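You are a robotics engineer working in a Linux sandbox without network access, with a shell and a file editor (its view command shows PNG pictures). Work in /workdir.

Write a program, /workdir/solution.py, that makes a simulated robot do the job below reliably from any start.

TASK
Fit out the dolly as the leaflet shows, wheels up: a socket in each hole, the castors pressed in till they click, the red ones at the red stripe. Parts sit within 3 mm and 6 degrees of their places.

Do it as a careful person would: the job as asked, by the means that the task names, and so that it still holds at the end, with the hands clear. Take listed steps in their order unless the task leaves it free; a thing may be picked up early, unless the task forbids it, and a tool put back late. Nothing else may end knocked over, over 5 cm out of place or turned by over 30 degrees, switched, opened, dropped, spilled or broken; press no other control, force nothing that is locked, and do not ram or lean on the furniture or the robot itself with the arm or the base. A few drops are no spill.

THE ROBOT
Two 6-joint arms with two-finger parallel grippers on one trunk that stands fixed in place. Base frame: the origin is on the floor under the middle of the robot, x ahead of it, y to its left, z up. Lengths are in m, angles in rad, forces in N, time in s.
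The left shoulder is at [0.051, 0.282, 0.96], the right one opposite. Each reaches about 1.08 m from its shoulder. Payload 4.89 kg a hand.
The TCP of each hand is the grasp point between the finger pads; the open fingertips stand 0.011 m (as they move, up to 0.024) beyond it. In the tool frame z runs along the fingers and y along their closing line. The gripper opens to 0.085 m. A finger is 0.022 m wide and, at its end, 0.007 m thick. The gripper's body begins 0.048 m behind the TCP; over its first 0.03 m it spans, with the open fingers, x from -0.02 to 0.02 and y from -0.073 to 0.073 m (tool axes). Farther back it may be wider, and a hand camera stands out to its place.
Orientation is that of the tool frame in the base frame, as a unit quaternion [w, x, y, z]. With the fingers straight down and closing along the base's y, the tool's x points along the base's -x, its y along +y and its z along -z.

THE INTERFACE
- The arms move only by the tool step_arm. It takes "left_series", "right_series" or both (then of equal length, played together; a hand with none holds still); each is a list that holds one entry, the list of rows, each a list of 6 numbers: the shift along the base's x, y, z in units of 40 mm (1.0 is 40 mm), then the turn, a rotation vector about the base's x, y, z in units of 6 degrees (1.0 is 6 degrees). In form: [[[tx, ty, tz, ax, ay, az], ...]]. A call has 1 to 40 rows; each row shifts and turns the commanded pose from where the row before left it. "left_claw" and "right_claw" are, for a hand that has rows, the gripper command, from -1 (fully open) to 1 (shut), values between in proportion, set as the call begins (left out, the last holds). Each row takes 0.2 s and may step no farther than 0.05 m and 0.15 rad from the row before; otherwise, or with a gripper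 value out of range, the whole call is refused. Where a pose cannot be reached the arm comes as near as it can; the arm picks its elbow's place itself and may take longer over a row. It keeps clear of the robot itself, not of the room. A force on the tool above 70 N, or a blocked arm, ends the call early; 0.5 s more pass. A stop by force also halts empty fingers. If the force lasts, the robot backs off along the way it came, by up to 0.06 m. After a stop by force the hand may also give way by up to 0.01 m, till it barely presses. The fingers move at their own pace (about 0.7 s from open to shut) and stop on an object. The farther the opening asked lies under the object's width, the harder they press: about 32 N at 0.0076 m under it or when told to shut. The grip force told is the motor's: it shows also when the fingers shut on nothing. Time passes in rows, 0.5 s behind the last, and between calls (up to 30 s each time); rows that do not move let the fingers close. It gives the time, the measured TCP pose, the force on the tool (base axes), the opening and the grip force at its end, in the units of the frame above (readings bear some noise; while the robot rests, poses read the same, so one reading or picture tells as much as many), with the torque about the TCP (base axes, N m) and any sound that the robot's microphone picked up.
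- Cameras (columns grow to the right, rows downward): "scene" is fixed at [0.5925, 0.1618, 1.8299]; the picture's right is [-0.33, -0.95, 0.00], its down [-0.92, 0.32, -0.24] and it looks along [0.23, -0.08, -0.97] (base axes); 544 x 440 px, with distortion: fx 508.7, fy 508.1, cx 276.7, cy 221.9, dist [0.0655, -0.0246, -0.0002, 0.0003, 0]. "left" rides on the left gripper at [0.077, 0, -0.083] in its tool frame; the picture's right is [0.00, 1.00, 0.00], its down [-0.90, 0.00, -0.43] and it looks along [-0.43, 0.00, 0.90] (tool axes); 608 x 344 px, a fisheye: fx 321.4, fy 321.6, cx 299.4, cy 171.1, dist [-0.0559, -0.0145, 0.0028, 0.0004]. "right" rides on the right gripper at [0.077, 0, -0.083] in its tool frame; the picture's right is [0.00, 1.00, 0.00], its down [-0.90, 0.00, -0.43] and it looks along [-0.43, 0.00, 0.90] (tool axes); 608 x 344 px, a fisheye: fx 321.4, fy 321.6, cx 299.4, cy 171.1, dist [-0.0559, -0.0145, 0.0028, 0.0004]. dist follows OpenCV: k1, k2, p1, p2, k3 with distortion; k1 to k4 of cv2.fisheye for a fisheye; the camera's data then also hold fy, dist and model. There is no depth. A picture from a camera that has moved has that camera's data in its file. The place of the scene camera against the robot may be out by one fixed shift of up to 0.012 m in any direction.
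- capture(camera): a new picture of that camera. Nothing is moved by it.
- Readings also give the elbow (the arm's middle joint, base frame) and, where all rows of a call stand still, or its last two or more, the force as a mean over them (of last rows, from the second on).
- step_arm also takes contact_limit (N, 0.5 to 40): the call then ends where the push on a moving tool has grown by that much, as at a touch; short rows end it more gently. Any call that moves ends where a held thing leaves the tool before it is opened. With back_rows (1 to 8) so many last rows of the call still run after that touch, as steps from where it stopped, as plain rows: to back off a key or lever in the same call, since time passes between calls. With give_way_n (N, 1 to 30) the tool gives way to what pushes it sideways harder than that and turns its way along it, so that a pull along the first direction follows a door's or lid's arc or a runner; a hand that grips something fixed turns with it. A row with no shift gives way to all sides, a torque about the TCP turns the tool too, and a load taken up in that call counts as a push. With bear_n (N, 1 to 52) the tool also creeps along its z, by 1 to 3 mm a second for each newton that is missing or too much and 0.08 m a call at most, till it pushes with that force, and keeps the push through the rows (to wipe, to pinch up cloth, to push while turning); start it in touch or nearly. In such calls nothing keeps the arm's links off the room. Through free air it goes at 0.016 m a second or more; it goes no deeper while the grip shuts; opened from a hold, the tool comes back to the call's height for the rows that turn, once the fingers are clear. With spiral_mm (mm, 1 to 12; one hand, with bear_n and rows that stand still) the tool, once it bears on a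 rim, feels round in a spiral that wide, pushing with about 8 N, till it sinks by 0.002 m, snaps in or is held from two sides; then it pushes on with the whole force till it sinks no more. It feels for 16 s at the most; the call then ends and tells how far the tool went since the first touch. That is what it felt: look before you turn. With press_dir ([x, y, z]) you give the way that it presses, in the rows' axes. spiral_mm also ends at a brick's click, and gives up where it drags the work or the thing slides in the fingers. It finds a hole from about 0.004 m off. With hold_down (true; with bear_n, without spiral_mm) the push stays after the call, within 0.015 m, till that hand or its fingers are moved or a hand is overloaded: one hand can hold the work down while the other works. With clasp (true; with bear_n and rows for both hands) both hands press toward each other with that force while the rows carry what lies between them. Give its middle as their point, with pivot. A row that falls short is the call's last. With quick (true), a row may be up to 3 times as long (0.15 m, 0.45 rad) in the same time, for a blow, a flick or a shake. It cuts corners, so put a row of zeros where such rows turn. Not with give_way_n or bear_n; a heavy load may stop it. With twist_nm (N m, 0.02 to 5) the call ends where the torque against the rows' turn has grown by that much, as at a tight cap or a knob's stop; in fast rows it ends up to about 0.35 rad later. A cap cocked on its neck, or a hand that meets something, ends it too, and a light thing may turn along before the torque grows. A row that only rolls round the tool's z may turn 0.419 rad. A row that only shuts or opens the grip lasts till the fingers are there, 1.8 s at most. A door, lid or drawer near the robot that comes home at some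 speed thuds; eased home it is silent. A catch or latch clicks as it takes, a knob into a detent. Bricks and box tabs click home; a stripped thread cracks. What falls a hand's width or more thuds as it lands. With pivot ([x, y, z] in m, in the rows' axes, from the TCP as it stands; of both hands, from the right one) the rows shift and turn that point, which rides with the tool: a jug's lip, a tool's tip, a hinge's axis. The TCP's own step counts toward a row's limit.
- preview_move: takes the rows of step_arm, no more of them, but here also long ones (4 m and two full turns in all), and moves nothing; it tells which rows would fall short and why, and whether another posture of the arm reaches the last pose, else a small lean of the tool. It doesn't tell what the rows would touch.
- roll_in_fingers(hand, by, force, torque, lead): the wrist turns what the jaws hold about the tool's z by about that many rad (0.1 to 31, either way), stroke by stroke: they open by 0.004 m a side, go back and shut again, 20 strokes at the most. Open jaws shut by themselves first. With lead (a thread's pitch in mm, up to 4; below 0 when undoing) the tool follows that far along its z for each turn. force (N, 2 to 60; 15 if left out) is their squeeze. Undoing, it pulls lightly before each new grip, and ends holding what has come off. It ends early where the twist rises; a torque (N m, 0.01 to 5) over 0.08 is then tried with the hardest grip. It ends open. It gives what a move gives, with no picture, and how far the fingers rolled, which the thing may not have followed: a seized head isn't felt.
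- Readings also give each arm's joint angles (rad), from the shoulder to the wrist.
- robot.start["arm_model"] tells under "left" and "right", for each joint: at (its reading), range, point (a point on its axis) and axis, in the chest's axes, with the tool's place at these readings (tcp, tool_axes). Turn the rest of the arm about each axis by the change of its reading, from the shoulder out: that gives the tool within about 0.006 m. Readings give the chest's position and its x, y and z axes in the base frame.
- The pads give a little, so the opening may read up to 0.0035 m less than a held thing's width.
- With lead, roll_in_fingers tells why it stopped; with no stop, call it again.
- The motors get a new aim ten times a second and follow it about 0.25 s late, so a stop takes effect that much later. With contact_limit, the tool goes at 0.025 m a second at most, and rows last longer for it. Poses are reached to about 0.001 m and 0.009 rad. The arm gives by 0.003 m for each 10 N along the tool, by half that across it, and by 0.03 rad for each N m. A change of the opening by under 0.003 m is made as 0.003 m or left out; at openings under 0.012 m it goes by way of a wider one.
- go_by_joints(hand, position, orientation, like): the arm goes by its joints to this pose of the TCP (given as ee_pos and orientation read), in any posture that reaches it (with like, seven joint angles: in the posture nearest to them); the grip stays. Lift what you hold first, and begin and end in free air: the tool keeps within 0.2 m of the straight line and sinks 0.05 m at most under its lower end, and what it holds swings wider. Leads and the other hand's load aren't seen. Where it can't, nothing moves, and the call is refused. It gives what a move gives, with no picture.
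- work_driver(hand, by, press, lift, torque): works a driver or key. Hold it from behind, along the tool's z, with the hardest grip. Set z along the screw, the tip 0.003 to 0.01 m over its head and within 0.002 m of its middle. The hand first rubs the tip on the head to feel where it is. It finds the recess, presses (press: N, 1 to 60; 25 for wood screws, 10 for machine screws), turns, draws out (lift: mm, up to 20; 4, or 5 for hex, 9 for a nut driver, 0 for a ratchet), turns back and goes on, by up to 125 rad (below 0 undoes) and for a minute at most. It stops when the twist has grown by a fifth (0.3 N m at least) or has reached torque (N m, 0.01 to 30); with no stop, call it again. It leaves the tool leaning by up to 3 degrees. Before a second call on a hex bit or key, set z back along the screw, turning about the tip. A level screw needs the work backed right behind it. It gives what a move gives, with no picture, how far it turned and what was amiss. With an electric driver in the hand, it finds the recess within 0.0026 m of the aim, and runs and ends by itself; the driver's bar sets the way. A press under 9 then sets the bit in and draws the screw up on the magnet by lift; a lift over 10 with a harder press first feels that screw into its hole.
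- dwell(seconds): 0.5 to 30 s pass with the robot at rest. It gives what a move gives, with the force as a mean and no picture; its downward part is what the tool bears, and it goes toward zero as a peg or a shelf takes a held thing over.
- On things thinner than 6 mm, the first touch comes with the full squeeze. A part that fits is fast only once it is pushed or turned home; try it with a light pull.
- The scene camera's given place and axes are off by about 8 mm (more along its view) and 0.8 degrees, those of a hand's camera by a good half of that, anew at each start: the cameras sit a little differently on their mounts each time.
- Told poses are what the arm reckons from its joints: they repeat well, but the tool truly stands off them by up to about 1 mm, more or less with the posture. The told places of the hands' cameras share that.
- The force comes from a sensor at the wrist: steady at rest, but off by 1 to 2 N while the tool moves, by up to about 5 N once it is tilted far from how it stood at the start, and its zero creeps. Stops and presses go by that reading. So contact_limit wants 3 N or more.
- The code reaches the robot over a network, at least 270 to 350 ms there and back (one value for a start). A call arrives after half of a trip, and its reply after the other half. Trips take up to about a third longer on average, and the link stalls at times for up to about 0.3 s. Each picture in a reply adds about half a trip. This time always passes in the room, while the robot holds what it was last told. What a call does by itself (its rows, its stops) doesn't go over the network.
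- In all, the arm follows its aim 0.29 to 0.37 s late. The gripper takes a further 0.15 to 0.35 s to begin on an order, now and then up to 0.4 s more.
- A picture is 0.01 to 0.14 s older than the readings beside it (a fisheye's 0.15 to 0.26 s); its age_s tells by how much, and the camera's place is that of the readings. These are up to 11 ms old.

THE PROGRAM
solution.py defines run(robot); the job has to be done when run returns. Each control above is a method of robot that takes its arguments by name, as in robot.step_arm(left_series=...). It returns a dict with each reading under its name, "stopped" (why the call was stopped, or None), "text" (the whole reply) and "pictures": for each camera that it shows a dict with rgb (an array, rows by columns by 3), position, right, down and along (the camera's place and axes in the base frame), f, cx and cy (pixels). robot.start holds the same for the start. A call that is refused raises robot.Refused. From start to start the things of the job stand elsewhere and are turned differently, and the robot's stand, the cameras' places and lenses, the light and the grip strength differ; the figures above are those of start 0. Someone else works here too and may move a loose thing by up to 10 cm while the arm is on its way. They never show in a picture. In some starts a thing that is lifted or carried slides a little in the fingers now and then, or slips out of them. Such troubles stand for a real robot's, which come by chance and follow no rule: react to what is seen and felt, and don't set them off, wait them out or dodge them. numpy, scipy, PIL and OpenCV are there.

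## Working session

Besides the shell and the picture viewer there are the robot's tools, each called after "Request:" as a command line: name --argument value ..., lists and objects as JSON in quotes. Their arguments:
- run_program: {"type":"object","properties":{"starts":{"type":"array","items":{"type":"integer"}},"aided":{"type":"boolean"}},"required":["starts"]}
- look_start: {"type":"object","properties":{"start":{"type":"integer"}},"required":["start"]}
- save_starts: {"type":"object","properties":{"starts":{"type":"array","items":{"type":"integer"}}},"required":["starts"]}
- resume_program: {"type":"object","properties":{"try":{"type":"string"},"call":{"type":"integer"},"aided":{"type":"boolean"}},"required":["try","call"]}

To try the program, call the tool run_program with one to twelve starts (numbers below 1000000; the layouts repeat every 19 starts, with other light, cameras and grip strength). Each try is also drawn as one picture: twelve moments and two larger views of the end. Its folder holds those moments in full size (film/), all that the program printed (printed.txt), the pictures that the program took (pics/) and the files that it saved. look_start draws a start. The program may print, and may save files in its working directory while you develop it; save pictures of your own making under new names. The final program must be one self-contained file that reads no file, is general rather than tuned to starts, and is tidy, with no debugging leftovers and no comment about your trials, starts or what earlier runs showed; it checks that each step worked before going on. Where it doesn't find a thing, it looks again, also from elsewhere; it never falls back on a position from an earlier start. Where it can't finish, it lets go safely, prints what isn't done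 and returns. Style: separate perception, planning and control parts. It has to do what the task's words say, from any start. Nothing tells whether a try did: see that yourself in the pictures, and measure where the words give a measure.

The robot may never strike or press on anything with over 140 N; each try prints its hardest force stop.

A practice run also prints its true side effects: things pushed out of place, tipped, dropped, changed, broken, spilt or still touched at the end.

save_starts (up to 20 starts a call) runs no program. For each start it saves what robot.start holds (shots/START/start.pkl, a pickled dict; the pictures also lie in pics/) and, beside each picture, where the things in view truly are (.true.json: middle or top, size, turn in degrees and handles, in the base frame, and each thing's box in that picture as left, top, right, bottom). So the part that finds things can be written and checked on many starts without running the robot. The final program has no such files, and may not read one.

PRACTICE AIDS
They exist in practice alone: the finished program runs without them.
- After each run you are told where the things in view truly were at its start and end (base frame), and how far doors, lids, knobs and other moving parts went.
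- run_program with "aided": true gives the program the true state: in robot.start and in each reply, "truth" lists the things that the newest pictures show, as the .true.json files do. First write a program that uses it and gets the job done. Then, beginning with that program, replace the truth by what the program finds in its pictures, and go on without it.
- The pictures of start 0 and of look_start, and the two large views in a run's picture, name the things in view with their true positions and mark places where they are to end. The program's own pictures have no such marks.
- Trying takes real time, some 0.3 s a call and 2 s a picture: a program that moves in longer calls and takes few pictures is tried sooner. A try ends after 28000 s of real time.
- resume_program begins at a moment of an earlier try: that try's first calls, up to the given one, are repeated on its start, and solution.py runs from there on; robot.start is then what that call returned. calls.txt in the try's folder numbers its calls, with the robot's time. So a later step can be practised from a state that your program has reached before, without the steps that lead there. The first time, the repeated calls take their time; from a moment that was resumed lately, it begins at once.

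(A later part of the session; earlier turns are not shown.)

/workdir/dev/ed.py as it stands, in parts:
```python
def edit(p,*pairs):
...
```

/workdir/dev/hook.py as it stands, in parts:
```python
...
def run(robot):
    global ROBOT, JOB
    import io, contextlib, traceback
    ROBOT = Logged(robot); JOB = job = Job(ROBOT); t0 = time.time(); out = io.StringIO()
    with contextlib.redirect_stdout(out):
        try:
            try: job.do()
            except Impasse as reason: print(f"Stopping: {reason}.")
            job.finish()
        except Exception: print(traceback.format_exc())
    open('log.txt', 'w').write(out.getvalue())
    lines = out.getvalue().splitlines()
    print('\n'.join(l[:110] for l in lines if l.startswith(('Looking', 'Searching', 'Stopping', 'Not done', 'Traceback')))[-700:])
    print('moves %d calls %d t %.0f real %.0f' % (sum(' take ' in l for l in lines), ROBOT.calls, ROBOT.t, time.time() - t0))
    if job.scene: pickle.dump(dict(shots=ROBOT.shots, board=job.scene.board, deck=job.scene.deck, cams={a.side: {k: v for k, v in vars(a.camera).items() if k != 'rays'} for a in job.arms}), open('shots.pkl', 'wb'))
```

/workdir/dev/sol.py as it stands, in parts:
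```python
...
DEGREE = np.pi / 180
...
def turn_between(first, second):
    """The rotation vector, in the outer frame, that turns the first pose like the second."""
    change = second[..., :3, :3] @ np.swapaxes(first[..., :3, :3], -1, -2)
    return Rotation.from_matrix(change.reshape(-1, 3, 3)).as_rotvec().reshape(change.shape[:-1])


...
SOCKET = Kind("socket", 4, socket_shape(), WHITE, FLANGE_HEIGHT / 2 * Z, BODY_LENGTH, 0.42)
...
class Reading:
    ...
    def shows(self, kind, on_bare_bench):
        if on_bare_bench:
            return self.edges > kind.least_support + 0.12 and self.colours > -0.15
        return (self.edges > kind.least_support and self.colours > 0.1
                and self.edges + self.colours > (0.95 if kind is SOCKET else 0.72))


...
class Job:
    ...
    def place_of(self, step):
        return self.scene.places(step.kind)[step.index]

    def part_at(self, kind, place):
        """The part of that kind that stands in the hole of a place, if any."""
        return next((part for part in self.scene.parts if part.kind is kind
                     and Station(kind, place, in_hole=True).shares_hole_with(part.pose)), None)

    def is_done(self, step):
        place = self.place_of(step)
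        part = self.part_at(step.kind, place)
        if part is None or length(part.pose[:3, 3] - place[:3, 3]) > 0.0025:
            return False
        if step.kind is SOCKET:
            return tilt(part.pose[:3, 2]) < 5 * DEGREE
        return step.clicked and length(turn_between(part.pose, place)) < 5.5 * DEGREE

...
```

```bash
cd /workdir && for s in 117 130 131 132 133 134; do echo == $s; grep "LAY\|bare" runs/023_start$s/log.txt | cut -c1-90 | head -14; done; grep -n -B8 -A22 "fingers met" runs/023_start134/log.txt | cut -c1-170; tail -42 runs/023_start133/log.txt | cut -c1-170
```

```text
== 117
LAY socket (-0.48, -0.1) 1.6125735706091446
LAY socket (-0.37, 0.215) 2.40847914683496
LAY grey castor (0.475, -0.08) inf
LAY red castor (0.36, 0.215) 2.6214805225780453
    bare grey castor [0.324 0.24  0.004] 0.25 -0.16 rests
    bare socket [0.324 0.24  0.004] 0.17 -0.08 rests
    bare socket [-0.468 -0.104  0.004] 0.84 0.04 rests
    bare socket [-0.372  0.208  0.004] 0.65 0.08 rests
== 130
LAY socket (-0.37, 0.215) 2.3861798238949703
LAY socket (-0.47, 0.05) 1.6601710596124157
LAY grey castor (-0.48, -0.1) 1.0
LAY red castor (0.48, 0.09) 1.0
    bare socket [0.444 0.128 0.004] 0.28 0.32 rests
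    bare socket [0.484 0.04  0.004] 0.22 -0.66 rests
    bare grey castor [-0.46  -0.096  0.004] 0.68 0.32 rests
    bare socket [-0.364  0.208  0.004] 0.76 0.15 rests
    bare socket [-0.46   0.04   0.004] 0.76 0.18 rests
== 131
LAY socket (0.36, 0.215) 1.727434773792042
LAY socket (0.48, 0.09) 1.6124829727452525
LAY grey castor (-0.47, 0.05) 1.0532544378698225
LAY failed the grey castor has left the fingers
LAY red castor (-0.48, -0.1) 4.817594020769149
LAY failed the fingers did not shut on the red castor as they should
    bare red castor [-0.476  0.04   0.004] 0.53 -0.32 rests
    bare red castor [-0.492  0.064  0.004] 0.53 -0.32 rests
    bare red castor [-0.452  0.032  0.004] 0.53 -0.31 rests
    bare red castor [-0.5    0.032  0.004] 0.53 -0.32 rests
    bare grey castor [-0.476  0.04   0.004] 0.63 0.23 rests
    bare socket [0.356 0.208 0.004] 0.66 0.08 rests
== 132
LAY socket (-0.37, 0.215) 2.3901458242211704
LAY socket (0.36, 0.215) 1.6126376753824374
LAY grey castor (-0.47, 0.05) 1.959007810604961
LAY red castor (0.475, -0.08) 1.0
    bare red castor [ 0.476 -0.096  0.004] 0.74 0.25 rests
    bare grey castor [0.356 0.208 0.004] 0.19 -0.35 rests
    bare grey castor [0.332 0.2   0.004] 0.19 -0.33 rests
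    bare grey castor [0.348 0.232 0.004] 0.18 -0.23 rests
    bare grey castor [0.364 0.184 0.004] 0.20 -0.22 rests
    bare socket [0.348 0.2   0.004] 0.76 0.47 rests
    bare socket [0.324 0.224 0.004] 0.40 0.28 rests
    bare socket [0.332 0.2   0.004] 0.40 0.25 rests
    bare socket [ 0.444 -0.12   0.004] 0.42 -0.10 rests
    bare grey castor [-0.468  0.024  0.004] 0.66 0.43 rests
== 133
LAY socket (-0.37, 0.215) 2.271786628424726
LAY socket (0.48, 0.09) 1.6124518531639964
LAY failed the fingers met something on their way round the socket
LAY grey castor (0.475, -0.08) inf
LAY red castor (0.36, 0.215) 3.54817494382967
    bare red castor [0.332 0.216 0.004] 0.68 0.37 rests
    bare grey castor [0.292 0.208 0.004] 0.22 -0.13 rests
    bare grey castor [0.3   0.232 0.004] 0.38 -0.11 rests
    bare socket [0.292 0.2   0.004] 0.25 0.54 rests
    bare socket [0.3   0.256 0.004] 0.46 -0.32 rests
    bare socket [-0.372  0.208  0.004] 0.79 0.13 rests
== 134
LAY socket (-0.47, 0.05) 1.721657578529584
LAY socket (-0.37, 0.215) 3.4829074797019
LAY grey castor (0.36, 0.215) inf
LAY red castor (0.475, -0.08) 1.0
    bare socket [ 0.444 -0.04   0.004] 0.30 0.17 rests
    bare socket [-0.468  0.04   0.004] 0.78 0.53 rests
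    bare socket [-0.364  0.2    0.004] 0.74 -0.06 rests
83-    lowered True calls 1 left -2.0 [0.  0.5]
84-    leave hole [-108.   66.   28.] lean 30 F [-0.6 -1.1 -0.6]
85-    still socket 0.3 0.77
86-         err [ 0.2 -0.6 -0.6] yaw 0 tilt 0/0 reg [-0.2 -0.1 -0.4]
87-#113 t365 take socket [260. -35.  26.] right cost 1.2 w28 lean 20
88-    still socket 0.4 0.69
89-         err [ 0.  -0.2 -0.6] yaw 0 tilt 0/0 reg [-0.  -0.3  0.2]
90-    #117 r [ 0.8691 -0.3201  0.8046] F [0.2, -0.4, 1.3] w 0.0416 stopped in row 12 (right hand): the force on the tool changed by as mu []
91:Looking again: the fingers met something on their way round the socket.
92-    still red castor 0.2 0.71
93-    still red castor 0.6 0.71
94-    still socket 2.1 0.06
95-    socket [ 0.26  -0.072  0.008] 0.59 0.77 rests
96-#126 t406 take socket [-460.   46.    3.] left cost 3.6 w28 lean 23
97-    still socket 0.9 0.77
98-         err [ 0.9  0.7 -1.2] yaw 0 tilt 71/72 reg [0.5 0.3 0.3]
99-Looking again: it does not show how the socket is held.
100-    #136 l [ 0.8729 -0.0586  0.8129] F [-0.2, 0.0, 0.0] w 0.0272 stopped in row 14 (left hand): the force on the tool changed by as muc []
101-    still socket 0.5 0.79
102-    still socket 1.9 0.70
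103-    socket [ 0.004 -0.016  0.04 ] 0.75 0.73 rests
104-#146 t471 take socket [  4. -22.  43.] right cost 1.9 w28 lean 40
105-    still socket 0.2 0.84
106-         err [-0.2 -0.5 -0.4] yaw 0 tilt 70/72 reg [ 0.2  0.1 -0.1]
107-    held 0.4 0.59
108-         err [ 0.6 -0.6  0. ] yaw 0 tilt 71/72 | before err [ 0.7 -0.6 -0.1] yaw 0 tilt 70/72
109-    held 0.4 0.57
110-         err [-0.3 -0.6  0.2] yaw 0 tilt 1/1 | before err [-0.1 -0.6  0.2] yaw 0 tilt 0/1
111-    lowered True calls 1 left -1.8 [0.3 0.2]
112-    leave hole [108.  66.  28.] lean 32 F [-0.3 -0.6  1.1]
113-    still socket 0.4 0.72
         err [ 0.8  0.4 -1. ] yaw -1 tilt 0/0 reg [-0.2 -0.5 -1.1]
#225 t693 take red castor [107.  54.  78.] left cost 0.9 w50 lean 47
    still red castor 1.9 0.54
         err [ 0.8 -0.  -0.6] yaw -1 tilt 0/0 reg [1.  0.6 0.2]
    held 0.9 0.56
         err [ 0.6 -0.1 -0.4] yaw -3 tilt 0/0 | before err [-0.2 -0.  -0.6] yaw -3 tilt 0/0
    #237 l [ 0.9162 -0.0234  0.8337] F [2.1, -0.4, 18.6] w 0.0495 None ['heard: snap']
    leave pressed [108.  66.  37.] lean 47 F [ 1.1 -0.6  4. ]
    still red castor 0.9 0.67
         err [ 0.1 -0.2 -0.5] yaw -2 tilt 0/0 reg [-0.1  0.7  0.6]
#245 t746 take red castor [339. 219.   3.] right cost 7.1 w65 lean 28
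    still red castor 1.6 0.62
         err [ 0.4 -0.6  0.8] yaw 0 tilt 91/91 reg [-0.1 -0.1 -0. ]
Looking again: the red castor cannot be put in as it is held.
    #254 r [ 0.7743 -0.2797  0.7784] F [0.6, -1.8, 0.7] w 0.0649 stopped in row 13 (right hand): the force on the tool changed by as mu []
    still socket 0.8 0.76
    red castor [ 0.38 -0.08 -0.  ] 0.74 0.56 rests
#263 t798 take red castor [372. -68.  15.] right cost 1.9 w50 lean 16
    still red castor 0.9 0.67
         err [ 0.  -1.4  0.4] yaw -0 tilt 91/91 reg [-0.3 -1.1  0. ]
    held 1.1 0.61
         err [-0.1 -1.8  0.6] yaw -0 tilt 92/91 | before err [-0.1 -1.7 -0. ] yaw -0 tilt 91/91
    held 0.6 0.61
         err [ 0.7 -0.9 -0.2] yaw 0 tilt 1/1 | before err [ 0.5 -0.9 -0.2] yaw 0 tilt 0/1
    #276 r [ 0.769  -0.0058  0.8372] F [1.4, -2.5, -0.5] w 0.0495 stopped in row 16 (right hand): the force on the tool changed by as mu []
    lowered True calls 1 left 2.2 [-0.3 -0.3]
    leave hole [108. -66.  37.] lean 75 F [ 1.4 -2.5 -0.5]
    still red castor 2.0 0.69
         err [1.2 0.3 0.3] yaw -2 tilt 1/0 reg [-0.6 -0.4 -1. ]
#279 t844 take red castor [ 96. -71.  79.] right cost 0.0 w50 lean 1
    still red castor 1.4 0.64
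         err [-0.1 -0.  -0.7] yaw 1 tilt 0/0 reg [-0.3  0.5 -0.6]
    held 0.8 0.50
         err [ 0.2 -0.4 -0.1] yaw -0 tilt 0/0 | before err [ 0.6 -0.  -0.7] yaw -0 tilt 0/0
    #291 r [ 0.79   -0.0223  0.8353] F [-1.7, 4.2, 18.8] w 0.0495 None ['heard: snap']
    leave pressed [108. -66.  37.] lean 0 F [-1.9  2.9  4.7]
    still red castor 0.6 0.61
         err [ 0.1 -0.2 -0.7] yaw -0 tilt 0/0 reg [ 0.1  0.2 -0.6]
    still grey castor 0.9 0.66
    still grey castor 0.6 0.59
    still red castor 1.5 0.64
    still red castor 2.6 0.55
```

```bash
cd /workdir && python3 - <<'E'
import sys
sys.path.insert(0,'dev'); from ed import edit
edit('src/b_perception.py',
 ('''        if on_bare_bench:
            return self.edges > kind.least_support + 0.12 and self.colours > -0.15
''','''        if on_bare_bench:  # there a socket hardly differs from the ground in colour
            return self.edges > kind.least_support + 0.12 and self.colours > (-0.15 if kind is SOCKET else 0)
'''))
edit('src/e_job.py',('< 5.5 * DEGREE','< 4 * DEGREE'))
edit('dev/hook.py',
 ("""    print('moves %d calls""","""    if job.scene: print('yaws', [round(turn_between(job.place_of(s), p.pose)[2] / DEGREE, 1) for s in job.steps[4:] for p in [job.part_at(s.kind, job.place_of(s))] if p is not None].__repr__().replace('np.float64', ''), end=' ')
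    print('moves %d calls"""))
E
./build.sh dev/hook.py; awk 'length>110' dev/sol.py
```

```text
(no output)
```

Request:
run_program --starts '[211,212,213,214,215,216,217,218,219,220,221,222]'

```text
start 211: the program ran to its end; ended at 748 s after 275 calls; force stops 0; side effects: none; picture: runs/024_start211/film.png
truly, at the start (base frame, m): castor socket middle [0.895, 0.265, 0.767], turned -90.0 degrees; castor socket middle [0.805, 0.265, 0.767], turned -90.0 degrees; castor socket middle [0.859, -0.213, 0.767], turned -82.0 degrees; castor socket middle [0.748, -0.24, 0.767], turned -150.0 degrees; grey castor middle [0.895, 0.349, 0.801], turned -90.0 degrees; grey castor middle [0.764, 0.411, 0.774], turned -145.0 degrees; red braked castor middle [0.951, -0.298, 0.767], turned -46.0 degrees; red braked castor middle [0.842, -0.337, 0.767], turned -95.0 degrees; dolly deck middle [0.855, 0.05, 0.766], turned -90.0 degrees; green work board middle [0.855, 0.05, 0.761], turned -90.0 degrees
truly, at the end (base frame, m): castor socket middle [0.921, 0.157, 0.774], turned -33.0 degrees; castor socket middle [0.789, 0.157, 0.774], turned 84.0 degrees; castor socket middle [0.92, -0.059, 0.774], turned -135.0 degrees; castor socket middle [0.788, -0.059, 0.774], turned -149.0 degrees; grey castor middle [0.921, 0.146, 0.809], turned -90.0 degrees; grey castor middle [0.789, 0.146, 0.809], turned -89.0 degrees; red braked castor middle [0.789, -0.076, 0.809], turned -90.0 degrees; red braked castor middle [0.921, -0.076, 0.809], turned -90.0 degrees
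Looking again: the fingers did not shut on the socket as they should.
Looking again: the grey castor is not where it was.
yaws [(0.3), (0.4), (0.1), (0.3)] moves 13 calls 275 t 747 real 439

start 212: the program ran to its end; ended at 779 s after 287 calls; force stops 0; side effects: none; picture: runs/024_start212/film.png
truly, at the start (base frame, m): castor socket middle [0.845, 0.215, 0.767], turned -90.0 degrees; castor socket middle [0.716, 0.195, 0.767], turned 109.0 degrees; castor socket middle [0.836, -0.252, 0.767], turned 58.0 degrees; castor socket middle [0.701, -0.254, 0.767], turned -18.0 degrees; grey castor middle [0.845, 0.299, 0.801], turned -90.0 degrees; grey castor middle [0.765, 0.354, 0.768], turned -115.0 degrees; red braked castor middle [0.949, -0.31, 0.767], turned -34.0 degrees; red braked castor middle [0.789, -0.383, 0.767], turned -174.0 degrees; dolly deck middle [0.805, 0.0, 0.766], turned -90.0 degrees; green work board middle [0.805, 0.0, 0.761], turned -90.0 degrees
truly, at the end (base frame, m): castor socket middle [0.871, 0.108, 0.774], turned -180.0 degrees; castor socket middle [0.739, 0.108, 0.774], turned -66.0 degrees; castor socket middle [0.871, -0.108, 0.774], turned 123.0 degrees; castor socket middle [0.739, -0.108, 0.774], turned 98.0 degrees; grey castor middle [0.871, 0.097, 0.809], turned -89.0 degrees; grey castor middle [0.739, 0.097, 0.809], turned -90.0 degrees; red braked castor middle [0.871, -0.125, 0.809], turned -89.0 degrees; red braked castor middle [0.739, -0.125, 0.809], turned -89.0 degrees
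Looking again: the grey castor is not where it was.
Looking again: the red castor has left the fingers.
yaws [(0.7), (-0.9), (0.4), (0.1)] moves 14 calls 287 t 779 real 451

start 213: the program ran to its end; ended at 893 s after 315 calls; force stops 0; side effects: none; picture: runs/024_start213/film.png
truly, at the start (base frame, m): castor socket middle [0.845, 0.265, 0.767], turned -90.0 degrees; castor socket middle [0.755, 0.265, 0.767], turned -90.0 degrees; castor socket middle [0.87, -0.206, 0.767], turned -27.0 degrees; castor socket middle [0.698, -0.134, 0.767], turned 82.0 degrees; grey castor middle [0.821, 0.415, 0.768], turned 74.0 degrees; grey castor middle [0.703, 0.336, 0.768], turned -172.0 degrees; red braked castor middle [0.891, -0.298, 0.767], turned 71.0 degrees; red braked castor middle [0.681, -0.263, 0.767], turned 132.0 degrees; dolly deck middle [0.805, 0.05, 0.766], turned -90.0 degrees; green work board middle [0.805, 0.05, 0.761], turned -90.0 degrees
truly, at the end (base frame, m): castor socket middle [0.871, 0.157, 0.774], turned 85.0 degrees; castor socket middle [0.739, 0.158, 0.774], turned 168.0 degrees; castor socket middle [0.87, -0.059, 0.774], turned 71.0 degrees; castor socket middle [0.739, -0.058, 0.774], turned -18.0 degrees; grey castor middle [0.739, 0.147, 0.809], turned -90.0 degrees; grey castor middle [0.871, 0.146, 0.809], turned -91.0 degrees; red braked castor middle [0.871, -0.076, 0.809], turned -90.0 degrees; red braked castor middle [0.739, -0.075, 0.809], turned -89.0 degrees

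yaws [(-0.2), (-0.7), (-0.4), (1.3)] moves 15 calls 315 t 893 real 502

start 214: the program ran to its end; ended at 787 s after 279 calls; force stops 0; side effects: none; picture: runs/024_start214/film.png
truly, at the start (base frame, m): castor socket middle [0.845, 0.315, 0.767], turned -90.0 degrees; castor socket middle [0.673, 0.292, 0.767], turned -46.0 degrees; castor socket middle [0.895, -0.119, 0.767], turned 28.0 degrees; castor socket middle [0.828, -0.148, 0.767], turned 107.0 degrees; grey castor middle [0.845, 0.399, 0.801], turned -90.0 degrees; grey castor middle [0.726, 0.352, 0.768], turned -115.0 degrees; red braked castor middle [0.899, -0.292, 0.767], turned -147.0 degrees; red braked castor middle [0.723, -0.29, 0.767], turned 12.0 degrees; dolly deck middle [0.805, 0.1, 0.766], turned -90.0 degrees; green work board middle [0.805, 0.1, 0.761], turned -90.0 degrees
truly, at the end (base frame, m): castor socket middle [0.871, 0.208, 0.774], turned -118.0 degrees; castor socket middle [0.739, 0.208, 0.774], turned 7.0 degrees; castor socket middle [0.739, -0.008, 0.774], turned 90.0 degrees; castor socket middle [0.871, -0.008, 0.774], turned -147.0 degrees; grey castor middle [0.871, 0.197, 0.809], turned -89.0 degrees; grey castor middle [0.739, 0.197, 0.809], turned -90.0 degrees; red braked castor middle [0.871, -0.025, 0.809], turned -90.0 degrees; red braked castor middle [0.74, -0.025, 0.809], turned -88.0 degrees
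Looking again: the fingers did not shut on the socket as they should.
yaws [(0.6), (-0.9), (0.2), (1.9)] moves 13 calls 279 t 787 real 466

start 215: the program ran to its end; ended at 802 s after 287 calls; force stops 0; side effects: none; picture: runs/024_start215/film.png
truly, at the start (base frame, m): castor socket middle [0.845, 0.215, 0.767], turned -90.0 degrees; castor socket middle [0.747, 0.177, 0.767], turned -131.0 degrees; castor socket middle [0.898, -0.185, 0.767], turned 0.0 degrees; castor socket middle [0.755, -0.215, 0.767], turned -90.0 degrees; grey castor middle [0.78, 0.366, 0.768], turned -131.0 degrees; grey castor middle [0.721, 0.278, 0.768], turned 26.0 degrees; red braked castor middle [0.907, -0.261, 0.767], turned 95.0 degrees; red braked castor middle [0.731, -0.363, 0.767], turned 37.0 degrees; dolly deck middle [0.805, 0.0, 0.766], turned -90.0 degrees; green work board middle [0.805, 0.0, 0.761], turned -90.0 degrees
truly, at the end (base frame, m): castor socket middle [0.871, 0.108, 0.774], turned 176.0 degrees; castor socket middle [0.739, 0.108, 0.774], turned 46.0 degrees; castor socket middle [0.871, -0.109, 0.774], turned -18.0 degrees; castor socket middle [0.739, -0.108, 0.774], turned -132.0 degrees; grey castor middle [0.739, 0.097, 0.809], turned -90.0 degrees; grey castor middle [0.871, 0.097, 0.809], turned -90.0 degrees; red braked castor middle [0.74, -0.125, 0.809], turned -88.0 degrees; red braked castor middle [0.871, -0.125, 0.809], turned -90.0 degrees
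Looking again: the fingers did not shut on the grey castor as they should.
yaws [(0.3), (-0.0), (0.2), (1.9)] moves 14 calls 287 t 801 real 459

start 216: the program ran to its end; ended at 807 s after 283 calls; force stops 0; side effects: none; picture: runs/024_start216/film.png
truly, at the start (base frame, m): castor socket middle [0.845, 0.365, 0.767], turned -90.0 degrees; castor socket middle [0.672, 0.283, 0.767], turned 125.0 degrees; castor socket middle [0.919, -0.067, 0.767], turned 147.0 degrees; castor socket middle [0.736, -0.033, 0.767], turned 158.0 degrees; grey castor middle [0.845, 0.449, 0.801], turned -90.0 degrees; grey castor middle [0.682, 0.442, 0.768], turned -73.0 degrees; red braked castor middle [0.938, -0.162, 0.767], turned -96.0 degrees; red braked castor middle [0.765, -0.233, 0.767], turned 159.0 degrees; dolly deck middle [0.805, 0.15, 0.766], turned -90.0 degrees; green work board middle [0.805, 0.15, 0.761], turned -90.0 degrees
truly, at the end (base frame, m): castor socket middle [0.871, 0.258, 0.774], turned 4.0 degrees; castor socket middle [0.739, 0.258, 0.774], turned 20.0 degrees; castor socket middle [0.739, 0.042, 0.774], turned 140.0 degrees; castor socket middle [0.871, 0.042, 0.774], turned -109.0 degrees; grey castor middle [0.871, 0.247, 0.809], turned -90.0 degrees; grey castor middle [0.739, 0.247, 0.809], turned -90.0 degrees; red braked castor middle [0.739, 0.025, 0.809], turned -90.0 degrees; red braked castor middle [0.871, 0.025, 0.809], turned -90.0 degrees
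Looking again: the socket has left the fingers.
Looking again: the fingers did not shut on the socket as they should.
yaws [(0.8), (-0.5), (-0.2), (0.3)] moves 13 calls 283 t 806 real 473

start 217: the program ran to its end; ended at 957 s after 339 calls; force stops 0; side effects: none; picture: runs/024_start217/film.png
truly, at the start (base frame, m): castor socket middle [0.845, 0.265, 0.767], turned -90.0 degrees; castor socket middle [0.709, 0.259, 0.767], turned -92.0 degrees; castor socket middle [0.845, -0.165, 0.767], turned -90.0 degrees; castor socket middle [0.775, -0.213, 0.767], turned -179.0 degrees; grey castor middle [0.845, 0.349, 0.801], turned -90.0 degrees; grey castor middle [0.69, 0.347, 0.768], turned 145.0 degrees; red braked castor middle [0.845, -0.289, 0.794], turned 37.0 degrees; red braked castor middle [0.671, -0.231, 0.767], turned 147.0 degrees; dolly deck middle [0.805, 0.05, 0.766], turned -90.0 degrees; green work board middle [0.805, 0.05, 0.761], turned -90.0 degrees
truly, at the end (base frame, m): castor socket middle [0.871, 0.158, 0.774], turned -173.0 degrees; castor socket middle [0.739, 0.158, 0.774], turned 136.0 degrees; castor socket middle [0.871, -0.058, 0.774], turned 11.0 degrees; castor socket middle [0.739, -0.058, 0.774], turned -104.0 degrees; grey castor middle [0.871, 0.147, 0.809], turned -89.0 degrees; grey castor middle [0.74, 0.147, 0.809], turned -88.0 degrees; red braked castor middle [0.74, -0.075, 0.809], turned -88.0 degrees; red braked castor middle [0.871, -0.075, 0.809], turned -90.0 degrees
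Looking again: the socket has left the fingers.
Looking again: it does not show how the red castor is held.
Looking again: the red castor has left the fingers.
yaws [(0.3), (1.2), (-0.2), (2.2)] moves 16 calls 339 t 957 real 538

start 218: the program ran to its end; ended at 648 s after 237 calls; force stops 0; side effects: none; picture: runs/024_start218/film.png
truly, at the start (base frame, m): castor socket middle [0.845, 0.215, 0.767], turned -90.0 degrees; castor socket middle [0.656, 0.165, 0.767], turned 171.0 degrees; castor socket middle [0.908, -0.298, 0.767], turned 101.0 degrees; castor socket middle [0.762, -0.274, 0.767], turned 53.0 degrees; grey castor middle [0.845, 0.299, 0.801], turned -90.0 degrees; grey castor middle [0.755, 0.299, 0.801], turned -90.0 degrees; red braked castor middle [0.897, -0.354, 0.767], turned 58.0 degrees; red braked castor middle [0.766, -0.398, 0.767], turned 16.0 degrees
truly, at the end (base frame, m): castor socket middle [0.871, 0.108, 0.774], turned -64.0 degrees; castor socket middle [0.739, 0.108, 0.774], turned -60.0 degrees; castor socket middle [0.871, -0.109, 0.774], turned -165.0 degrees; castor socket middle [0.739, -0.108, 0.774], turned 94.0 degrees; grey castor middle [0.871, 0.097, 0.809], turned -89.0 degrees; grey castor middle [0.739, 0.097, 0.809], turned -90.0 degrees; red braked castor middle [0.739, -0.125, 0.809], turned -90.0 degrees; red braked castor middle [0.871, -0.125, 0.809], turned -90.0 degrees

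yaws [(1.3), (-0.2), (-0.1), (-0.3)] moves 10 calls 237 t 648 real 387

start 219: the program ran to its end; ended at 846 s after 301 calls; force stops 0; side effects: none; picture: runs/024_start219/film.png
truly, at the start (base frame, m): castor socket middle [0.945, 0.315, 0.767], turned -90.0 degrees; castor socket middle [0.766, 0.254, 0.767], turned 70.0 degrees; castor socket middle [0.855, -0.085, 0.767], turned -28.0 degrees; castor socket middle [0.821, -0.148, 0.767], turned -90.0 degrees; grey castor middle [0.945, 0.399, 0.801], turned -90.0 degrees; grey castor middle [0.774, 0.384, 0.768], turned 75.0 degrees; red braked castor middle [0.949, -0.275, 0.767], turned -135.0 degrees; red braked castor middle [0.762, -0.268, 0.767], turned 7.0 degrees
truly, at the end (base frame, m): castor socket middle [0.97, 0.208, 0.774], turned -133.0 degrees; castor socket middle [0.838, 0.208, 0.774], turned -18.0 degrees; castor socket middle [0.97, -0.009, 0.774], turned -74.0 degrees; castor socket middle [0.838, -0.008, 0.774], turned 23.0 degrees; grey castor middle [0.971, 0.196, 0.809], turned -90.0 degrees; grey castor middle [0.839, 0.197, 0.809], turned -90.0 degrees; red braked castor middle [0.839, -0.025, 0.809], turned -90.0 degrees; red braked castor middle [0.971, -0.026, 0.809], turned -90.0 degrees
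Looking again: the red castor has left the fingers.
yaws [(0.4), (0.0), (0.2), (0.3)] moves 14 calls 301 t 846 real 494

start 220: the program ran to its end; ended at 821 s after 287 calls; force stops 0; side effects: none; picture: runs/024_start220/film.png
truly, at the start (base frame, m): castor socket middle [0.829, 0.125, 0.767], turned 71.0 degrees; castor socket middle [0.673, 0.141, 0.767], turned 105.0 degrees; castor socket middle [0.845, -0.299, 0.767], turned -114.0 degrees; castor socket middle [0.757, -0.298, 0.767], turned 104.0 degrees; grey castor middle [0.792, 0.322, 0.768], turned 93.0 degrees; grey castor middle [0.762, 0.216, 0.768], turned 68.0 degrees; red braked castor middle [0.909, -0.381, 0.767], turned -26.0 degrees; red braked castor middle [0.742, -0.365, 0.798], turned 74.0 degrees; dolly deck middle [0.805, -0.05, 0.766], turned -90.0 degrees; green work board middle [0.805, -0.05, 0.761], turned -90.0 degrees
truly, at the end (base frame, m): castor socket middle [0.871, 0.058, 0.774], turned -33.0 degrees; castor socket middle [0.739, 0.058, 0.774], turned -98.0 degrees; castor socket middle [0.871, -0.158, 0.774], turned -32.0 degrees; castor socket middle [0.739, -0.158, 0.774], turned 5.0 degrees; grey castor middle [0.871, 0.047, 0.809], turned -89.0 degrees; grey castor middle [0.739, 0.047, 0.809], turned -90.0 degrees; red braked castor middle [0.739, -0.175, 0.809], turned -90.0 degrees; red braked castor middle [0.871, -0.175, 0.809], turned -89.0 degrees

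yaws [(0.7), (-0.8), (0.8), (0.2)] moves 13 calls 287 t 821 real 480

start 221: the program ran to its end; ended at 789 s after 276 calls; force stops 0; side effects: none; picture: runs/024_start221/film.png
truly, at the start (base frame, m): castor socket middle [0.845, 0.165, 0.767], turned -90.0 degrees; castor socket middle [0.663, 0.116, 0.767], turned -58.0 degrees; castor socket middle [0.936, -0.281, 0.767], turned -77.0 degrees; castor socket middle [0.738, -0.227, 0.767], turned 142.0 degrees; grey castor middle [0.845, 0.249, 0.801], turned -90.0 degrees; grey castor middle [0.736, 0.2, 0.771], turned -101.0 degrees; red braked castor middle [0.905, -0.353, 0.767], turned 135.0 degrees; red braked castor middle [0.805, -0.432, 0.767], turned 144.0 degrees; dolly deck middle [0.805, -0.05, 0.766], turned -90.0 degrees; green work board middle [0.805, -0.05, 0.761], turned -90.0 degrees
truly, at the end (base frame, m): castor socket middle [0.871, 0.058, 0.774], turned -59.0 degrees; castor socket middle [0.739, 0.058, 0.774], turned -116.0 degrees; castor socket middle [0.871, -0.158, 0.774], turned -137.0 degrees; castor socket middle [0.739, -0.158, 0.774], turned 70.0 degrees; grey castor middle [0.871, 0.047, 0.809], turned -90.0 degrees; grey castor middle [0.739, 0.047, 0.809], turned -90.0 degrees; red braked castor middle [0.739, -0.175, 0.809], turned -91.0 degrees; red braked castor middle [0.871, -0.175, 0.809], turned -90.0 degrees
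Looking again: the fingers did not shut on the socket as they should.
yaws [(0.6), (-0.5), (-0.2), (-1.3)] moves 13 calls 276 t 789 real 463

start 222: the program ran to its end; ended at 879 s after 323 calls; force stops 0; side effects: none; picture: runs/024_start222/film.png
truly, at the start (base frame, m): castor socket middle [0.818, 0.233, 0.767], turned -142.0 degrees; castor socket middle [0.699, 0.232, 0.767], turned -54.0 degrees; castor socket middle [0.79, -0.212, 0.767], turned 5.0 degrees; castor socket middle [0.705, -0.215, 0.767], turned -95.0 degrees; grey castor middle [0.845, 0.349, 0.801], turned -90.0 degrees; grey castor middle [0.696, 0.409, 0.768], turned 139.0 degrees; red braked castor middle [0.894, -0.337, 0.767], turned 102.0 degrees; red braked castor middle [0.725, -0.349, 0.767], turned -129.0 degrees; dolly deck middle [0.805, 0.05, 0.766], turned -90.0 degrees; green work board middle [0.805, 0.05, 0.761], turned -90.0 degrees
truly, at the end (base frame, m): castor socket middle [0.872, 0.157, 0.774], turned 179.0 degrees; castor socket middle [0.74, 0.157, 0.774], turned -103.0 degrees; castor socket middle [0.739, -0.059, 0.774], turned -116.0 degrees; castor socket middle [0.871, -0.059, 0.774], turned -8.0 degrees; grey castor middle [0.872, 0.146, 0.809], turned -89.0 degrees; grey castor middle [0.74, 0.146, 0.809], turned -90.0 degrees; red braked castor middle [0.739, -0.076, 0.809], turned -90.0 degrees; red braked castor middle [0.871, -0.076, 0.809], turned -89.0 degrees
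Looking again: the fingers did not shut on the socket as they should.
yaws [(1.2), (-0.6), (0.6), (0.0)] moves 15 calls 323 t 879 real 526
```

Request:
run_program --starts '[223,224,225,226,227,228,229,230,231,232,233,234]'

```text
start 223: the program ran to its end; ended at 718 s after 251 calls; force stops 0; side effects: none; picture: runs/025_start223/film.png
truly, at the start (base frame, m): castor socket middle [0.845, 0.265, 0.767], turned -90.0 degrees; castor socket middle [0.755, 0.265, 0.767], turned -90.0 degrees; castor socket middle [0.842, -0.124, 0.767], turned 179.0 degrees; castor socket middle [0.695, -0.188, 0.767], turned -167.0 degrees; grey castor middle [0.768, 0.305, 0.777], turned -141.0 degrees; grey castor middle [0.722, 0.405, 0.768], turned -90.0 degrees; red braked castor middle [0.929, -0.222, 0.767], turned -63.0 degrees; red braked castor middle [0.732, -0.331, 0.767], turned 141.0 degrees; dolly deck middle [0.805, 0.05, 0.766], turned -90.0 degrees; green work board middle [0.805, 0.05, 0.761], turned -90.0 degrees
truly, at the end (base frame, m): castor socket middle [0.871, 0.158, 0.774], turned 52.0 degrees; castor socket middle [0.739, 0.158, 0.774], turned 125.0 degrees; castor socket middle [0.871, -0.058, 0.774], turned 136.0 degrees; castor socket middle [0.739, -0.058, 0.774], turned 39.0 degrees; grey castor middle [0.739, 0.147, 0.809], turned -91.0 degrees; grey castor middle [0.871, 0.147, 0.809], turned -88.0 degrees; red braked castor middle [0.871, -0.075, 0.809], turned -90.0 degrees; red braked castor middle [0.739, -0.075, 0.809], turned -90.0 degrees

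yaws [(1.6), (-1.6), (0.1), (0.1)] moves 11 calls 251 t 717 real 444

start 224: the program ran to its end; ended at 741 s after 264 calls; force stops 0; side effects: none; picture: runs/025_start224/film.png
truly, at the start (base frame, m): castor socket middle [0.865, 0.179, 0.767], turned 39.0 degrees; castor socket middle [0.717, 0.205, 0.767], turned 20.0 degrees; castor socket middle [0.95, -0.173, 0.767], turned -179.0 degrees; castor socket middle [0.763, -0.185, 0.763], turned -179.0 degrees; grey castor middle [0.895, 0.299, 0.801], turned -90.0 degrees; grey castor middle [0.816, 0.373, 0.768], turned 115.0 degrees; red braked castor middle [0.969, -0.273, 0.767], turned 2.0 degrees; red braked castor middle [0.764, -0.246, 0.778], turned 4.0 degrees
truly, at the end (base frame, m): castor socket middle [0.921, 0.108, 0.774], turned 118.0 degrees; castor socket middle [0.789, 0.108, 0.774], turned -120.0 degrees; castor socket middle [0.921, -0.108, 0.774], turned 157.0 degrees; castor socket middle [0.789, -0.108, 0.774], turned 31.0 degrees; grey castor middle [0.921, 0.097, 0.809], turned -90.0 degrees; grey castor middle [0.79, 0.097, 0.809], turned -88.0 degrees; red braked castor middle [0.79, -0.125, 0.809], turned -88.0 degrees; red braked castor middle [0.921, -0.125, 0.809], turned -90.0 degrees

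yaws [(-0.0), (1.5), (-0.5), (1.5)] moves 12 calls 264 t 741 real 466

start 225: the program ran to its end; ended at 634 s after 234 calls; force stops 0; side effects: none; picture: runs/025_start225/film.png
truly, at the start (base frame, m): castor socket middle [0.825, 0.231, 0.767], turned 126.0 degrees; castor socket middle [0.675, 0.273, 0.767], turned 67.0 degrees; castor socket middle [0.873, -0.224, 0.767], turned -40.0 degrees; castor socket middle [0.681, -0.213, 0.767], turned -127.0 degrees; grey castor middle [0.845, 0.349, 0.801], turned -90.0 degrees; grey castor middle [0.667, 0.337, 0.768], turned 116.0 degrees; red braked castor middle [0.848, -0.283, 0.794], turned 56.0 degrees; red braked castor middle [0.75, -0.305, 0.767], turned 27.0 degrees; dolly deck middle [0.805, 0.05, 0.766], turned -90.0 degrees; green work board middle [0.805, 0.05, 0.761], turned -90.0 degrees
truly, at the end (base frame, m): castor socket middle [0.871, 0.158, 0.774], turned -13.0 degrees; castor socket middle [0.739, 0.158, 0.774], turned 75.0 degrees; castor socket middle [0.871, -0.058, 0.774], turned -94.0 degrees; castor socket middle [0.739, -0.058, 0.774], turned -143.0 degrees; grey castor middle [0.871, 0.147, 0.809], turned -90.0 degrees; grey castor middle [0.739, 0.147, 0.809], turned -89.0 degrees; red braked castor middle [0.871, -0.075, 0.809], turned -90.0 degrees; red braked castor middle [0.739, -0.075, 0.809], turned -91.0 degrees

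yaws [(0.7), (-0.1), (0.4), (-0.5)] moves 10 calls 234 t 634 real 413

start 226: the program ran to its end; ended at 747 s after 260 calls; force stops 0; side effects: none; picture: runs/025_start226/film.png
truly, at the start (base frame, m): castor socket middle [0.845, 0.365, 0.767], turned -90.0 degrees; castor socket middle [0.745, 0.331, 0.767], turned 33.0 degrees; castor socket middle [0.814, -0.098, 0.767], turned -172.0 degrees; castor socket middle [0.714, -0.078, 0.767], turned 83.0 degrees; grey castor middle [0.845, 0.449, 0.801], turned -90.0 degrees; grey castor middle [0.699, 0.432, 0.768], turned 20.0 degrees; red braked castor middle [0.907, -0.18, 0.767], turned 98.0 degrees; red braked castor middle [0.726, -0.217, 0.767], turned 80.0 degrees; dolly deck middle [0.805, 0.15, 0.766], turned -90.0 degrees; green work board middle [0.805, 0.15, 0.761], turned -90.0 degrees
truly, at the end (base frame, m): castor socket middle [0.871, 0.257, 0.774], turned 168.0 degrees; castor socket middle [0.739, 0.257, 0.774], turned -56.0 degrees; castor socket middle [0.871, 0.041, 0.774], turned -165.0 degrees; castor socket middle [0.739, 0.041, 0.774], turned -49.0 degrees; grey castor middle [0.871, 0.246, 0.809], turned -89.0 degrees; grey castor middle [0.739, 0.246, 0.809], turned -90.0 degrees; red braked castor middle [0.739, 0.024, 0.809], turned -89.0 degrees; red braked castor middle [0.871, 0.024, 0.809], turned -90.0 degrees

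yaws [(0.5), (-0.6), (0.3), (0.2)] moves 12 calls 260 t 747 real 473

start 227: the program ran to its end; ended at 697 s after 250 calls; force stops 0; side effects: none; picture: runs/025_start227/film.png
truly, at the start (base frame, m): castor socket middle [0.845, 0.265, 0.767], turned -90.0 degrees; castor socket middle [0.662, 0.25, 0.767], turned 180.0 degrees; castor socket middle [0.897, -0.233, 0.767], turned 70.0 degrees; castor socket middle [0.76, -0.207, 0.767], turned 93.0 degrees; grey castor middle [0.845, 0.349, 0.801], turned -90.0 degrees; grey castor middle [0.696, 0.334, 0.768], turned 165.0 degrees; red braked castor middle [0.764, -0.313, 0.767], turned 144.0 degrees; red braked castor middle [0.677, -0.285, 0.767], turned 128.0 degrees; dolly deck middle [0.805, 0.05, 0.766], turned -90.0 degrees; green work board middle [0.805, 0.05, 0.761], turned -90.0 degrees
truly, at the end (base frame, m): castor socket middle [0.871, 0.159, 0.774], turned 14.0 degrees; castor socket middle [0.739, 0.159, 0.774], turned 44.0 degrees; castor socket middle [0.871, -0.058, 0.774], turned 91.0 degrees; castor socket middle [0.739, -0.057, 0.774], turned 130.0 degrees; grey castor middle [0.871, 0.147, 0.809], turned -89.0 degrees; grey castor middle [0.739, 0.147, 0.809], turned -90.0 degrees; red braked castor middle [0.871, -0.075, 0.809], turned -89.0 degrees; red braked castor middle [0.74, -0.075, 0.809], turned -88.0 degrees

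yaws [(0.3), (-0.9), (1.0), (2.0)] moves 11 calls 250 t 697 real 454

start 228: the program ran to its end; ended at 714 s after 252 calls; force stops 0; side effects: none; picture: runs/025_start228/film.png
truly, at the start (base frame, m): castor socket middle [0.895, 0.315, 0.767], turned -90.0 degrees; castor socket middle [0.748, 0.318, 0.767], turned -165.0 degrees; castor socket middle [0.851, -0.152, 0.767], turned 50.0 degrees; castor socket middle [0.762, -0.139, 0.767], turned 12.0 degrees; grey castor middle [0.895, 0.399, 0.801], turned -90.0 degrees; grey castor middle [0.834, 0.474, 0.768], turned -142.0 degrees; red braked castor middle [0.838, -0.28, 0.767], turned -49.0 degrees; red braked castor middle [0.76, -0.308, 0.767], turned -65.0 degrees
truly, at the end (base frame, m): castor socket middle [0.921, 0.207, 0.774], turned -146.0 degrees; castor socket middle [0.789, 0.208, 0.774], turned -24.0 degrees; castor socket middle [0.921, -0.009, 0.774], turned 142.0 degrees; castor socket middle [0.789, -0.009, 0.774], turned 94.0 degrees; grey castor middle [0.921, 0.196, 0.809], turned -89.0 degrees; grey castor middle [0.789, 0.196, 0.809], turned -89.0 degrees; red braked castor middle [0.789, -0.026, 0.809], turned -90.0 degrees; red braked castor middle [0.921, -0.026, 0.809], turned -90.0 degrees

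yaws [(0.6), (0.0), (-0.2), (-0.1)] moves 11 calls 252 t 714 real 455

start 229: the program ran to its end; ended at 816 s after 282 calls; force stops 0; side effects: none; picture: runs/025_start229/film.png
truly, at the start (base frame, m): castor socket middle [0.945, 0.165, 0.767], turned -90.0 degrees; castor socket middle [0.765, 0.133, 0.767], turned -10.0 degrees; castor socket middle [0.87, -0.31, 0.767], turned -26.0 degrees; castor socket middle [0.806, -0.264, 0.767], turned 113.0 degrees; grey castor middle [0.873, 0.321, 0.768], turned 84.0 degrees; grey castor middle [0.783, 0.262, 0.768], turned 131.0 degrees; red braked castor middle [0.937, -0.41, 0.767], turned 45.0 degrees; red braked castor middle [0.812, -0.45, 0.767], turned -178.0 degrees
truly, at the end (base frame, m): castor socket middle [0.971, 0.057, 0.774], turned -60.0 degrees; castor socket middle [0.97, -0.159, 0.774], turned 76.0 degrees; castor socket middle [0.838, -0.159, 0.774], turned -67.0 degrees; grey castor middle [0.839, 0.047, 0.809], turned -90.0 degrees; grey castor middle [0.971, 0.046, 0.809], turned -91.0 degrees; red braked castor middle [0.838, -0.175, 0.809], turned -90.0 degrees; red braked castor middle [0.97, -0.176, 0.809], turned -90.0 degrees

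yaws [(-1.2), (-1.1), (0.1), (0.0)] moves 13 calls 282 t 816 real 461

start 230: the program ran to its end; ended at 834 s after 295 calls; force stops 0; side effects: none; picture: runs/025_start230/film.png
truly, at the start (base frame, m): castor socket middle [0.895, 0.265, 0.767], turned -90.0 degrees; castor socket middle [0.805, 0.265, 0.767], turned -90.0 degrees; castor socket middle [0.859, -0.213, 0.767], turned -82.0 degrees; castor socket middle [0.748, -0.24, 0.767], turned -150.0 degrees; grey castor middle [0.895, 0.349, 0.801], turned -90.0 degrees; grey castor middle [0.764, 0.411, 0.774], turned -145.0 degrees; red braked castor middle [0.951, -0.298, 0.767], turned -46.0 degrees; red braked castor middle [0.842, -0.337, 0.767], turned -95.0 degrees
truly, at the end (base frame, m): castor socket middle [0.92, 0.157, 0.774], turned -142.0 degrees; castor socket middle [0.788, 0.158, 0.774], turned 116.0 degrees; castor socket middle [0.92, -0.058, 0.774], turned -134.0 degrees; castor socket middle [0.788, -0.058, 0.774], turned 76.0 degrees; grey castor middle [0.921, 0.146, 0.809], turned -89.0 degrees; grey castor middle [0.789, 0.147, 0.809], turned -89.0 degrees; red braked castor middle [0.788, -0.075, 0.809], turned -90.0 degrees; red braked castor middle [0.92, -0.076, 0.809], turned -90.0 degrees
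Looking again: the fingers did not shut on the socket as they should.
Looking again: the grey castor is not where it was.
yaws [(0.7), (0.2), (-0.0), (-0.1)] moves 14 calls 295 t 834 real 526

start 231: the program ran to its end; ended at 1004 s after 354 calls; force stops 0; side effects: none; picture: runs/025_start231/film.png
truly, at the start (base frame, m): castor socket middle [0.845, 0.215, 0.767], turned -90.0 degrees; castor socket middle [0.716, 0.195, 0.767], turned 109.0 degrees; castor socket middle [0.836, -0.252, 0.767], turned 58.0 degrees; castor socket middle [0.701, -0.254, 0.767], turned -18.0 degrees; grey castor middle [0.845, 0.299, 0.801], turned -90.0 degrees; grey castor middle [0.765, 0.354, 0.768], turned -115.0 degrees; red braked castor middle [0.949, -0.31, 0.767], turned -34.0 degrees; red braked castor middle [0.789, -0.383, 0.767], turned -174.0 degrees; dolly deck middle [0.805, 0.0, 0.766], turned -90.0 degrees; green work board middle [0.805, 0.0, 0.761], turned -90.0 degrees
truly, at the end (base frame, m): castor socket middle [0.871, 0.108, 0.774], turned 167.0 degrees; castor socket middle [0.739, -0.108, 0.774], turned 76.0 degrees; castor socket middle [0.871, -0.109, 0.774], turned -149.0 degrees; castor socket middle [0.739, 0.108, 0.774], turned 179.0 degrees; grey castor middle [0.871, 0.097, 0.809], turned -89.0 degrees; grey castor middle [0.739, 0.097, 0.809], turned -90.0 degrees; red braked castor middle [0.739, -0.125, 0.809], turned -88.0 degrees; red braked castor middle [0.871, -0.125, 0.809], turned -90.0 degrees
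Looking again: the socket has left the fingers.
Looking again: the fingers did not shut on the socket as they should.
Looking again: the red castor has left the fingers.
yaws [(0.9), (-0.5), (0.1), (1.4)] moves 17 calls 354 t 1004 real 588

start 232: the program ran to its end; ended at 921 s after 315 calls; force stops 0; side effects: none; picture: runs/025_start232/film.png
truly, at the start (base frame, m): castor socket middle [0.845, 0.265, 0.767], turned -90.0 degrees; castor socket middle [0.755, 0.265, 0.767], turned -90.0 degrees; castor socket middle [0.87, -0.206, 0.767], turned -27.0 degrees; castor socket middle [0.698, -0.134, 0.767], turned 82.0 degrees; grey castor middle [0.821, 0.415, 0.768], turned 74.0 degrees; grey castor middle [0.703, 0.336, 0.768], turned -172.0 degrees; red braked castor middle [0.891, -0.298, 0.767], turned 71.0 degrees; red braked castor middle [0.681, -0.263, 0.767], turned 132.0 degrees
truly, at the end (base frame, m): castor socket middle [0.871, 0.157, 0.774], turned 119.0 degrees; castor socket middle [0.739, 0.158, 0.774], turned -174.0 degrees; castor socket middle [0.871, -0.058, 0.774], turned 60.0 degrees; castor socket middle [0.739, -0.058, 0.774], turned 129.0 degrees; grey castor middle [0.739, 0.146, 0.809], turned -91.0 degrees; grey castor middle [0.871, 0.147, 0.809], turned -89.0 degrees; red braked castor middle [0.871, -0.075, 0.809], turned -90.0 degrees; red braked castor middle [0.739, -0.076, 0.809], turned -90.0 degrees

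yaws [(0.6), (-1.0), (0.1), (-0.1)] moves 15 calls 315 t 920 real 536

start 233: the program ran to its end; ended at 674 s after 252 calls; force stops 0; side effects: none; picture: runs/025_start233/film.png
truly, at the start (base frame, m): castor socket middle [0.845, 0.315, 0.767], turned -90.0 degrees; castor socket middle [0.673, 0.292, 0.767], turned -46.0 degrees; castor socket middle [0.895, -0.119, 0.767], turned 28.0 degrees; castor socket middle [0.828, -0.148, 0.767], turned 107.0 degrees; grey castor middle [0.845, 0.399, 0.801], turned -90.0 degrees; grey castor middle [0.726, 0.352, 0.768], turned -115.0 degrees; red braked castor middle [0.899, -0.292, 0.767], turned -147.0 degrees; red braked castor middle [0.723, -0.29, 0.767], turned 12.0 degrees; dolly deck middle [0.805, 0.1, 0.766], turned -90.0 degrees; green work board middle [0.805, 0.1, 0.761], turned -90.0 degrees
truly, at the end (base frame, m): castor socket middle [0.871, 0.207, 0.774], turned 111.0 degrees; castor socket middle [0.739, 0.207, 0.774], turned -103.0 degrees; castor socket middle [0.871, -0.009, 0.774], turned 44.0 degrees; castor socket middle [0.739, -0.009, 0.774], turned 62.0 degrees; grey castor middle [0.871, 0.196, 0.809], turned -89.0 degrees; grey castor middle [0.739, 0.196, 0.809], turned -91.0 degrees; red braked castor middle [0.871, -0.026, 0.809], turned -90.0 degrees; red braked castor middle [0.739, -0.026, 0.809], turned -90.0 degrees

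yaws [(1.1), (-2.1), (0.1), (-0.0)] moves 11 calls 252 t 674 real 415

start 234: the program ran to its end; ended at 802 s after 285 calls; force stops 0; side effects: none; picture: runs/025_start234/film.png
truly, at the start (base frame, m): castor socket middle [0.845, 0.215, 0.767], turned -90.0 degrees; castor socket middle [0.747, 0.177, 0.767], turned -131.0 degrees; castor socket middle [0.898, -0.185, 0.767], turned 0.0 degrees; castor socket middle [0.755, -0.215, 0.767], turned -90.0 degrees; grey castor middle [0.78, 0.366, 0.768], turned -131.0 degrees; grey castor middle [0.721, 0.278, 0.768], turned 26.0 degrees; red braked castor middle [0.907, -0.261, 0.767], turned 95.0 degrees; red braked castor middle [0.731, -0.363, 0.767], turned 37.0 degrees; dolly deck middle [0.805, 0.0, 0.766], turned -90.0 degrees; green work board middle [0.805, 0.0, 0.761], turned -90.0 degrees
truly, at the end (base frame, m): castor socket middle [0.872, 0.108, 0.774], turned 170.0 degrees; castor socket middle [0.739, 0.109, 0.774], turned -60.0 degrees; castor socket middle [0.871, -0.108, 0.774], turned -15.0 degrees; castor socket middle [0.739, -0.107, 0.774], turned 7.0 degrees; grey castor middle [0.74, 0.097, 0.809], turned -90.0 degrees; grey castor middle [0.872, 0.097, 0.809], turned -90.0 degrees; red braked castor middle [0.74, -0.125, 0.809], turned -88.0 degrees; red braked castor middle [0.871, -0.125, 0.809], turned -90.0 degrees
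Looking again: the red castor is not where it was.
yaws [(-0.8), (-1.1), (-0.5), (2.0)] moves 14 calls 285 t 802 real 466
```

```bash
cd /workdir && for d in runs/02[045]_*; do echo -n "$(basename $d | cut -d_ -f2 | sed s/start//):$(grep -c 'heard: snap' $d/log.txt) "; done; echo; cat runs/02[045]_*/log.txt | grep -o "heard: [a-z ,]*" | sort | uniq -c; cat runs/02[045]_*/log.txt | grep "^Looking\|^Search\|^Stop" | sed 's/grey castor\|red castor/castor/' | sort | uniq -c; cat runs/02[045]_*/log.txt | grep "lowered" | awk '{print $2,$4}' | sort | uniq -c; cat runs/02[045]_*/log.txt | grep snap | sed 's/.*F \[//; s/\].*//' | awk -F, '{print int($3)}' | sort -n | uniq -c | tr '\n' ';'
```

```text
200:4 201:4 202:4 203:4 204:4 205:4 206:4 207:4 208:4 209:4 210:4 98:4 211:4 212:4 213:4 214:4 215:4 216:4 217:4 218:4 219:4 220:4 221:4 222:4 223:4 224:4 225:4 226:4 227:4 228:4 229:4 230:4 231:4 232:4 233:4 234:4 
    144 heard: snap
      2 heard: thud
      1 Looking again: it does not show how the castor is held.
      1 Looking again: the castor does not show where it was left.
     13 Looking again: the castor has left the fingers.
      6 Looking again: the castor is not where it was.
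      1 Looking again: the fingers did not shut on the castor as they should.
     12 Looking again: the fingers did not shut on the socket as they should.
      1 Looking again: the fingers met something on their way round the castor.
      1 Looking again: the socket does not go into its hole.
      5 Looking again: the socket has left the fingers.
      1 False 51
      1 False 52
      1 False 60
    263 True 1
     10 True 2
     15 True 3
      9 True 4
      1 True 40
      1 True 7
      1 13;      3 16;     11 17;     17 18;     26 19;     32 20;     22 21;     15 22;      6 23;      9 24;      2 25;
```

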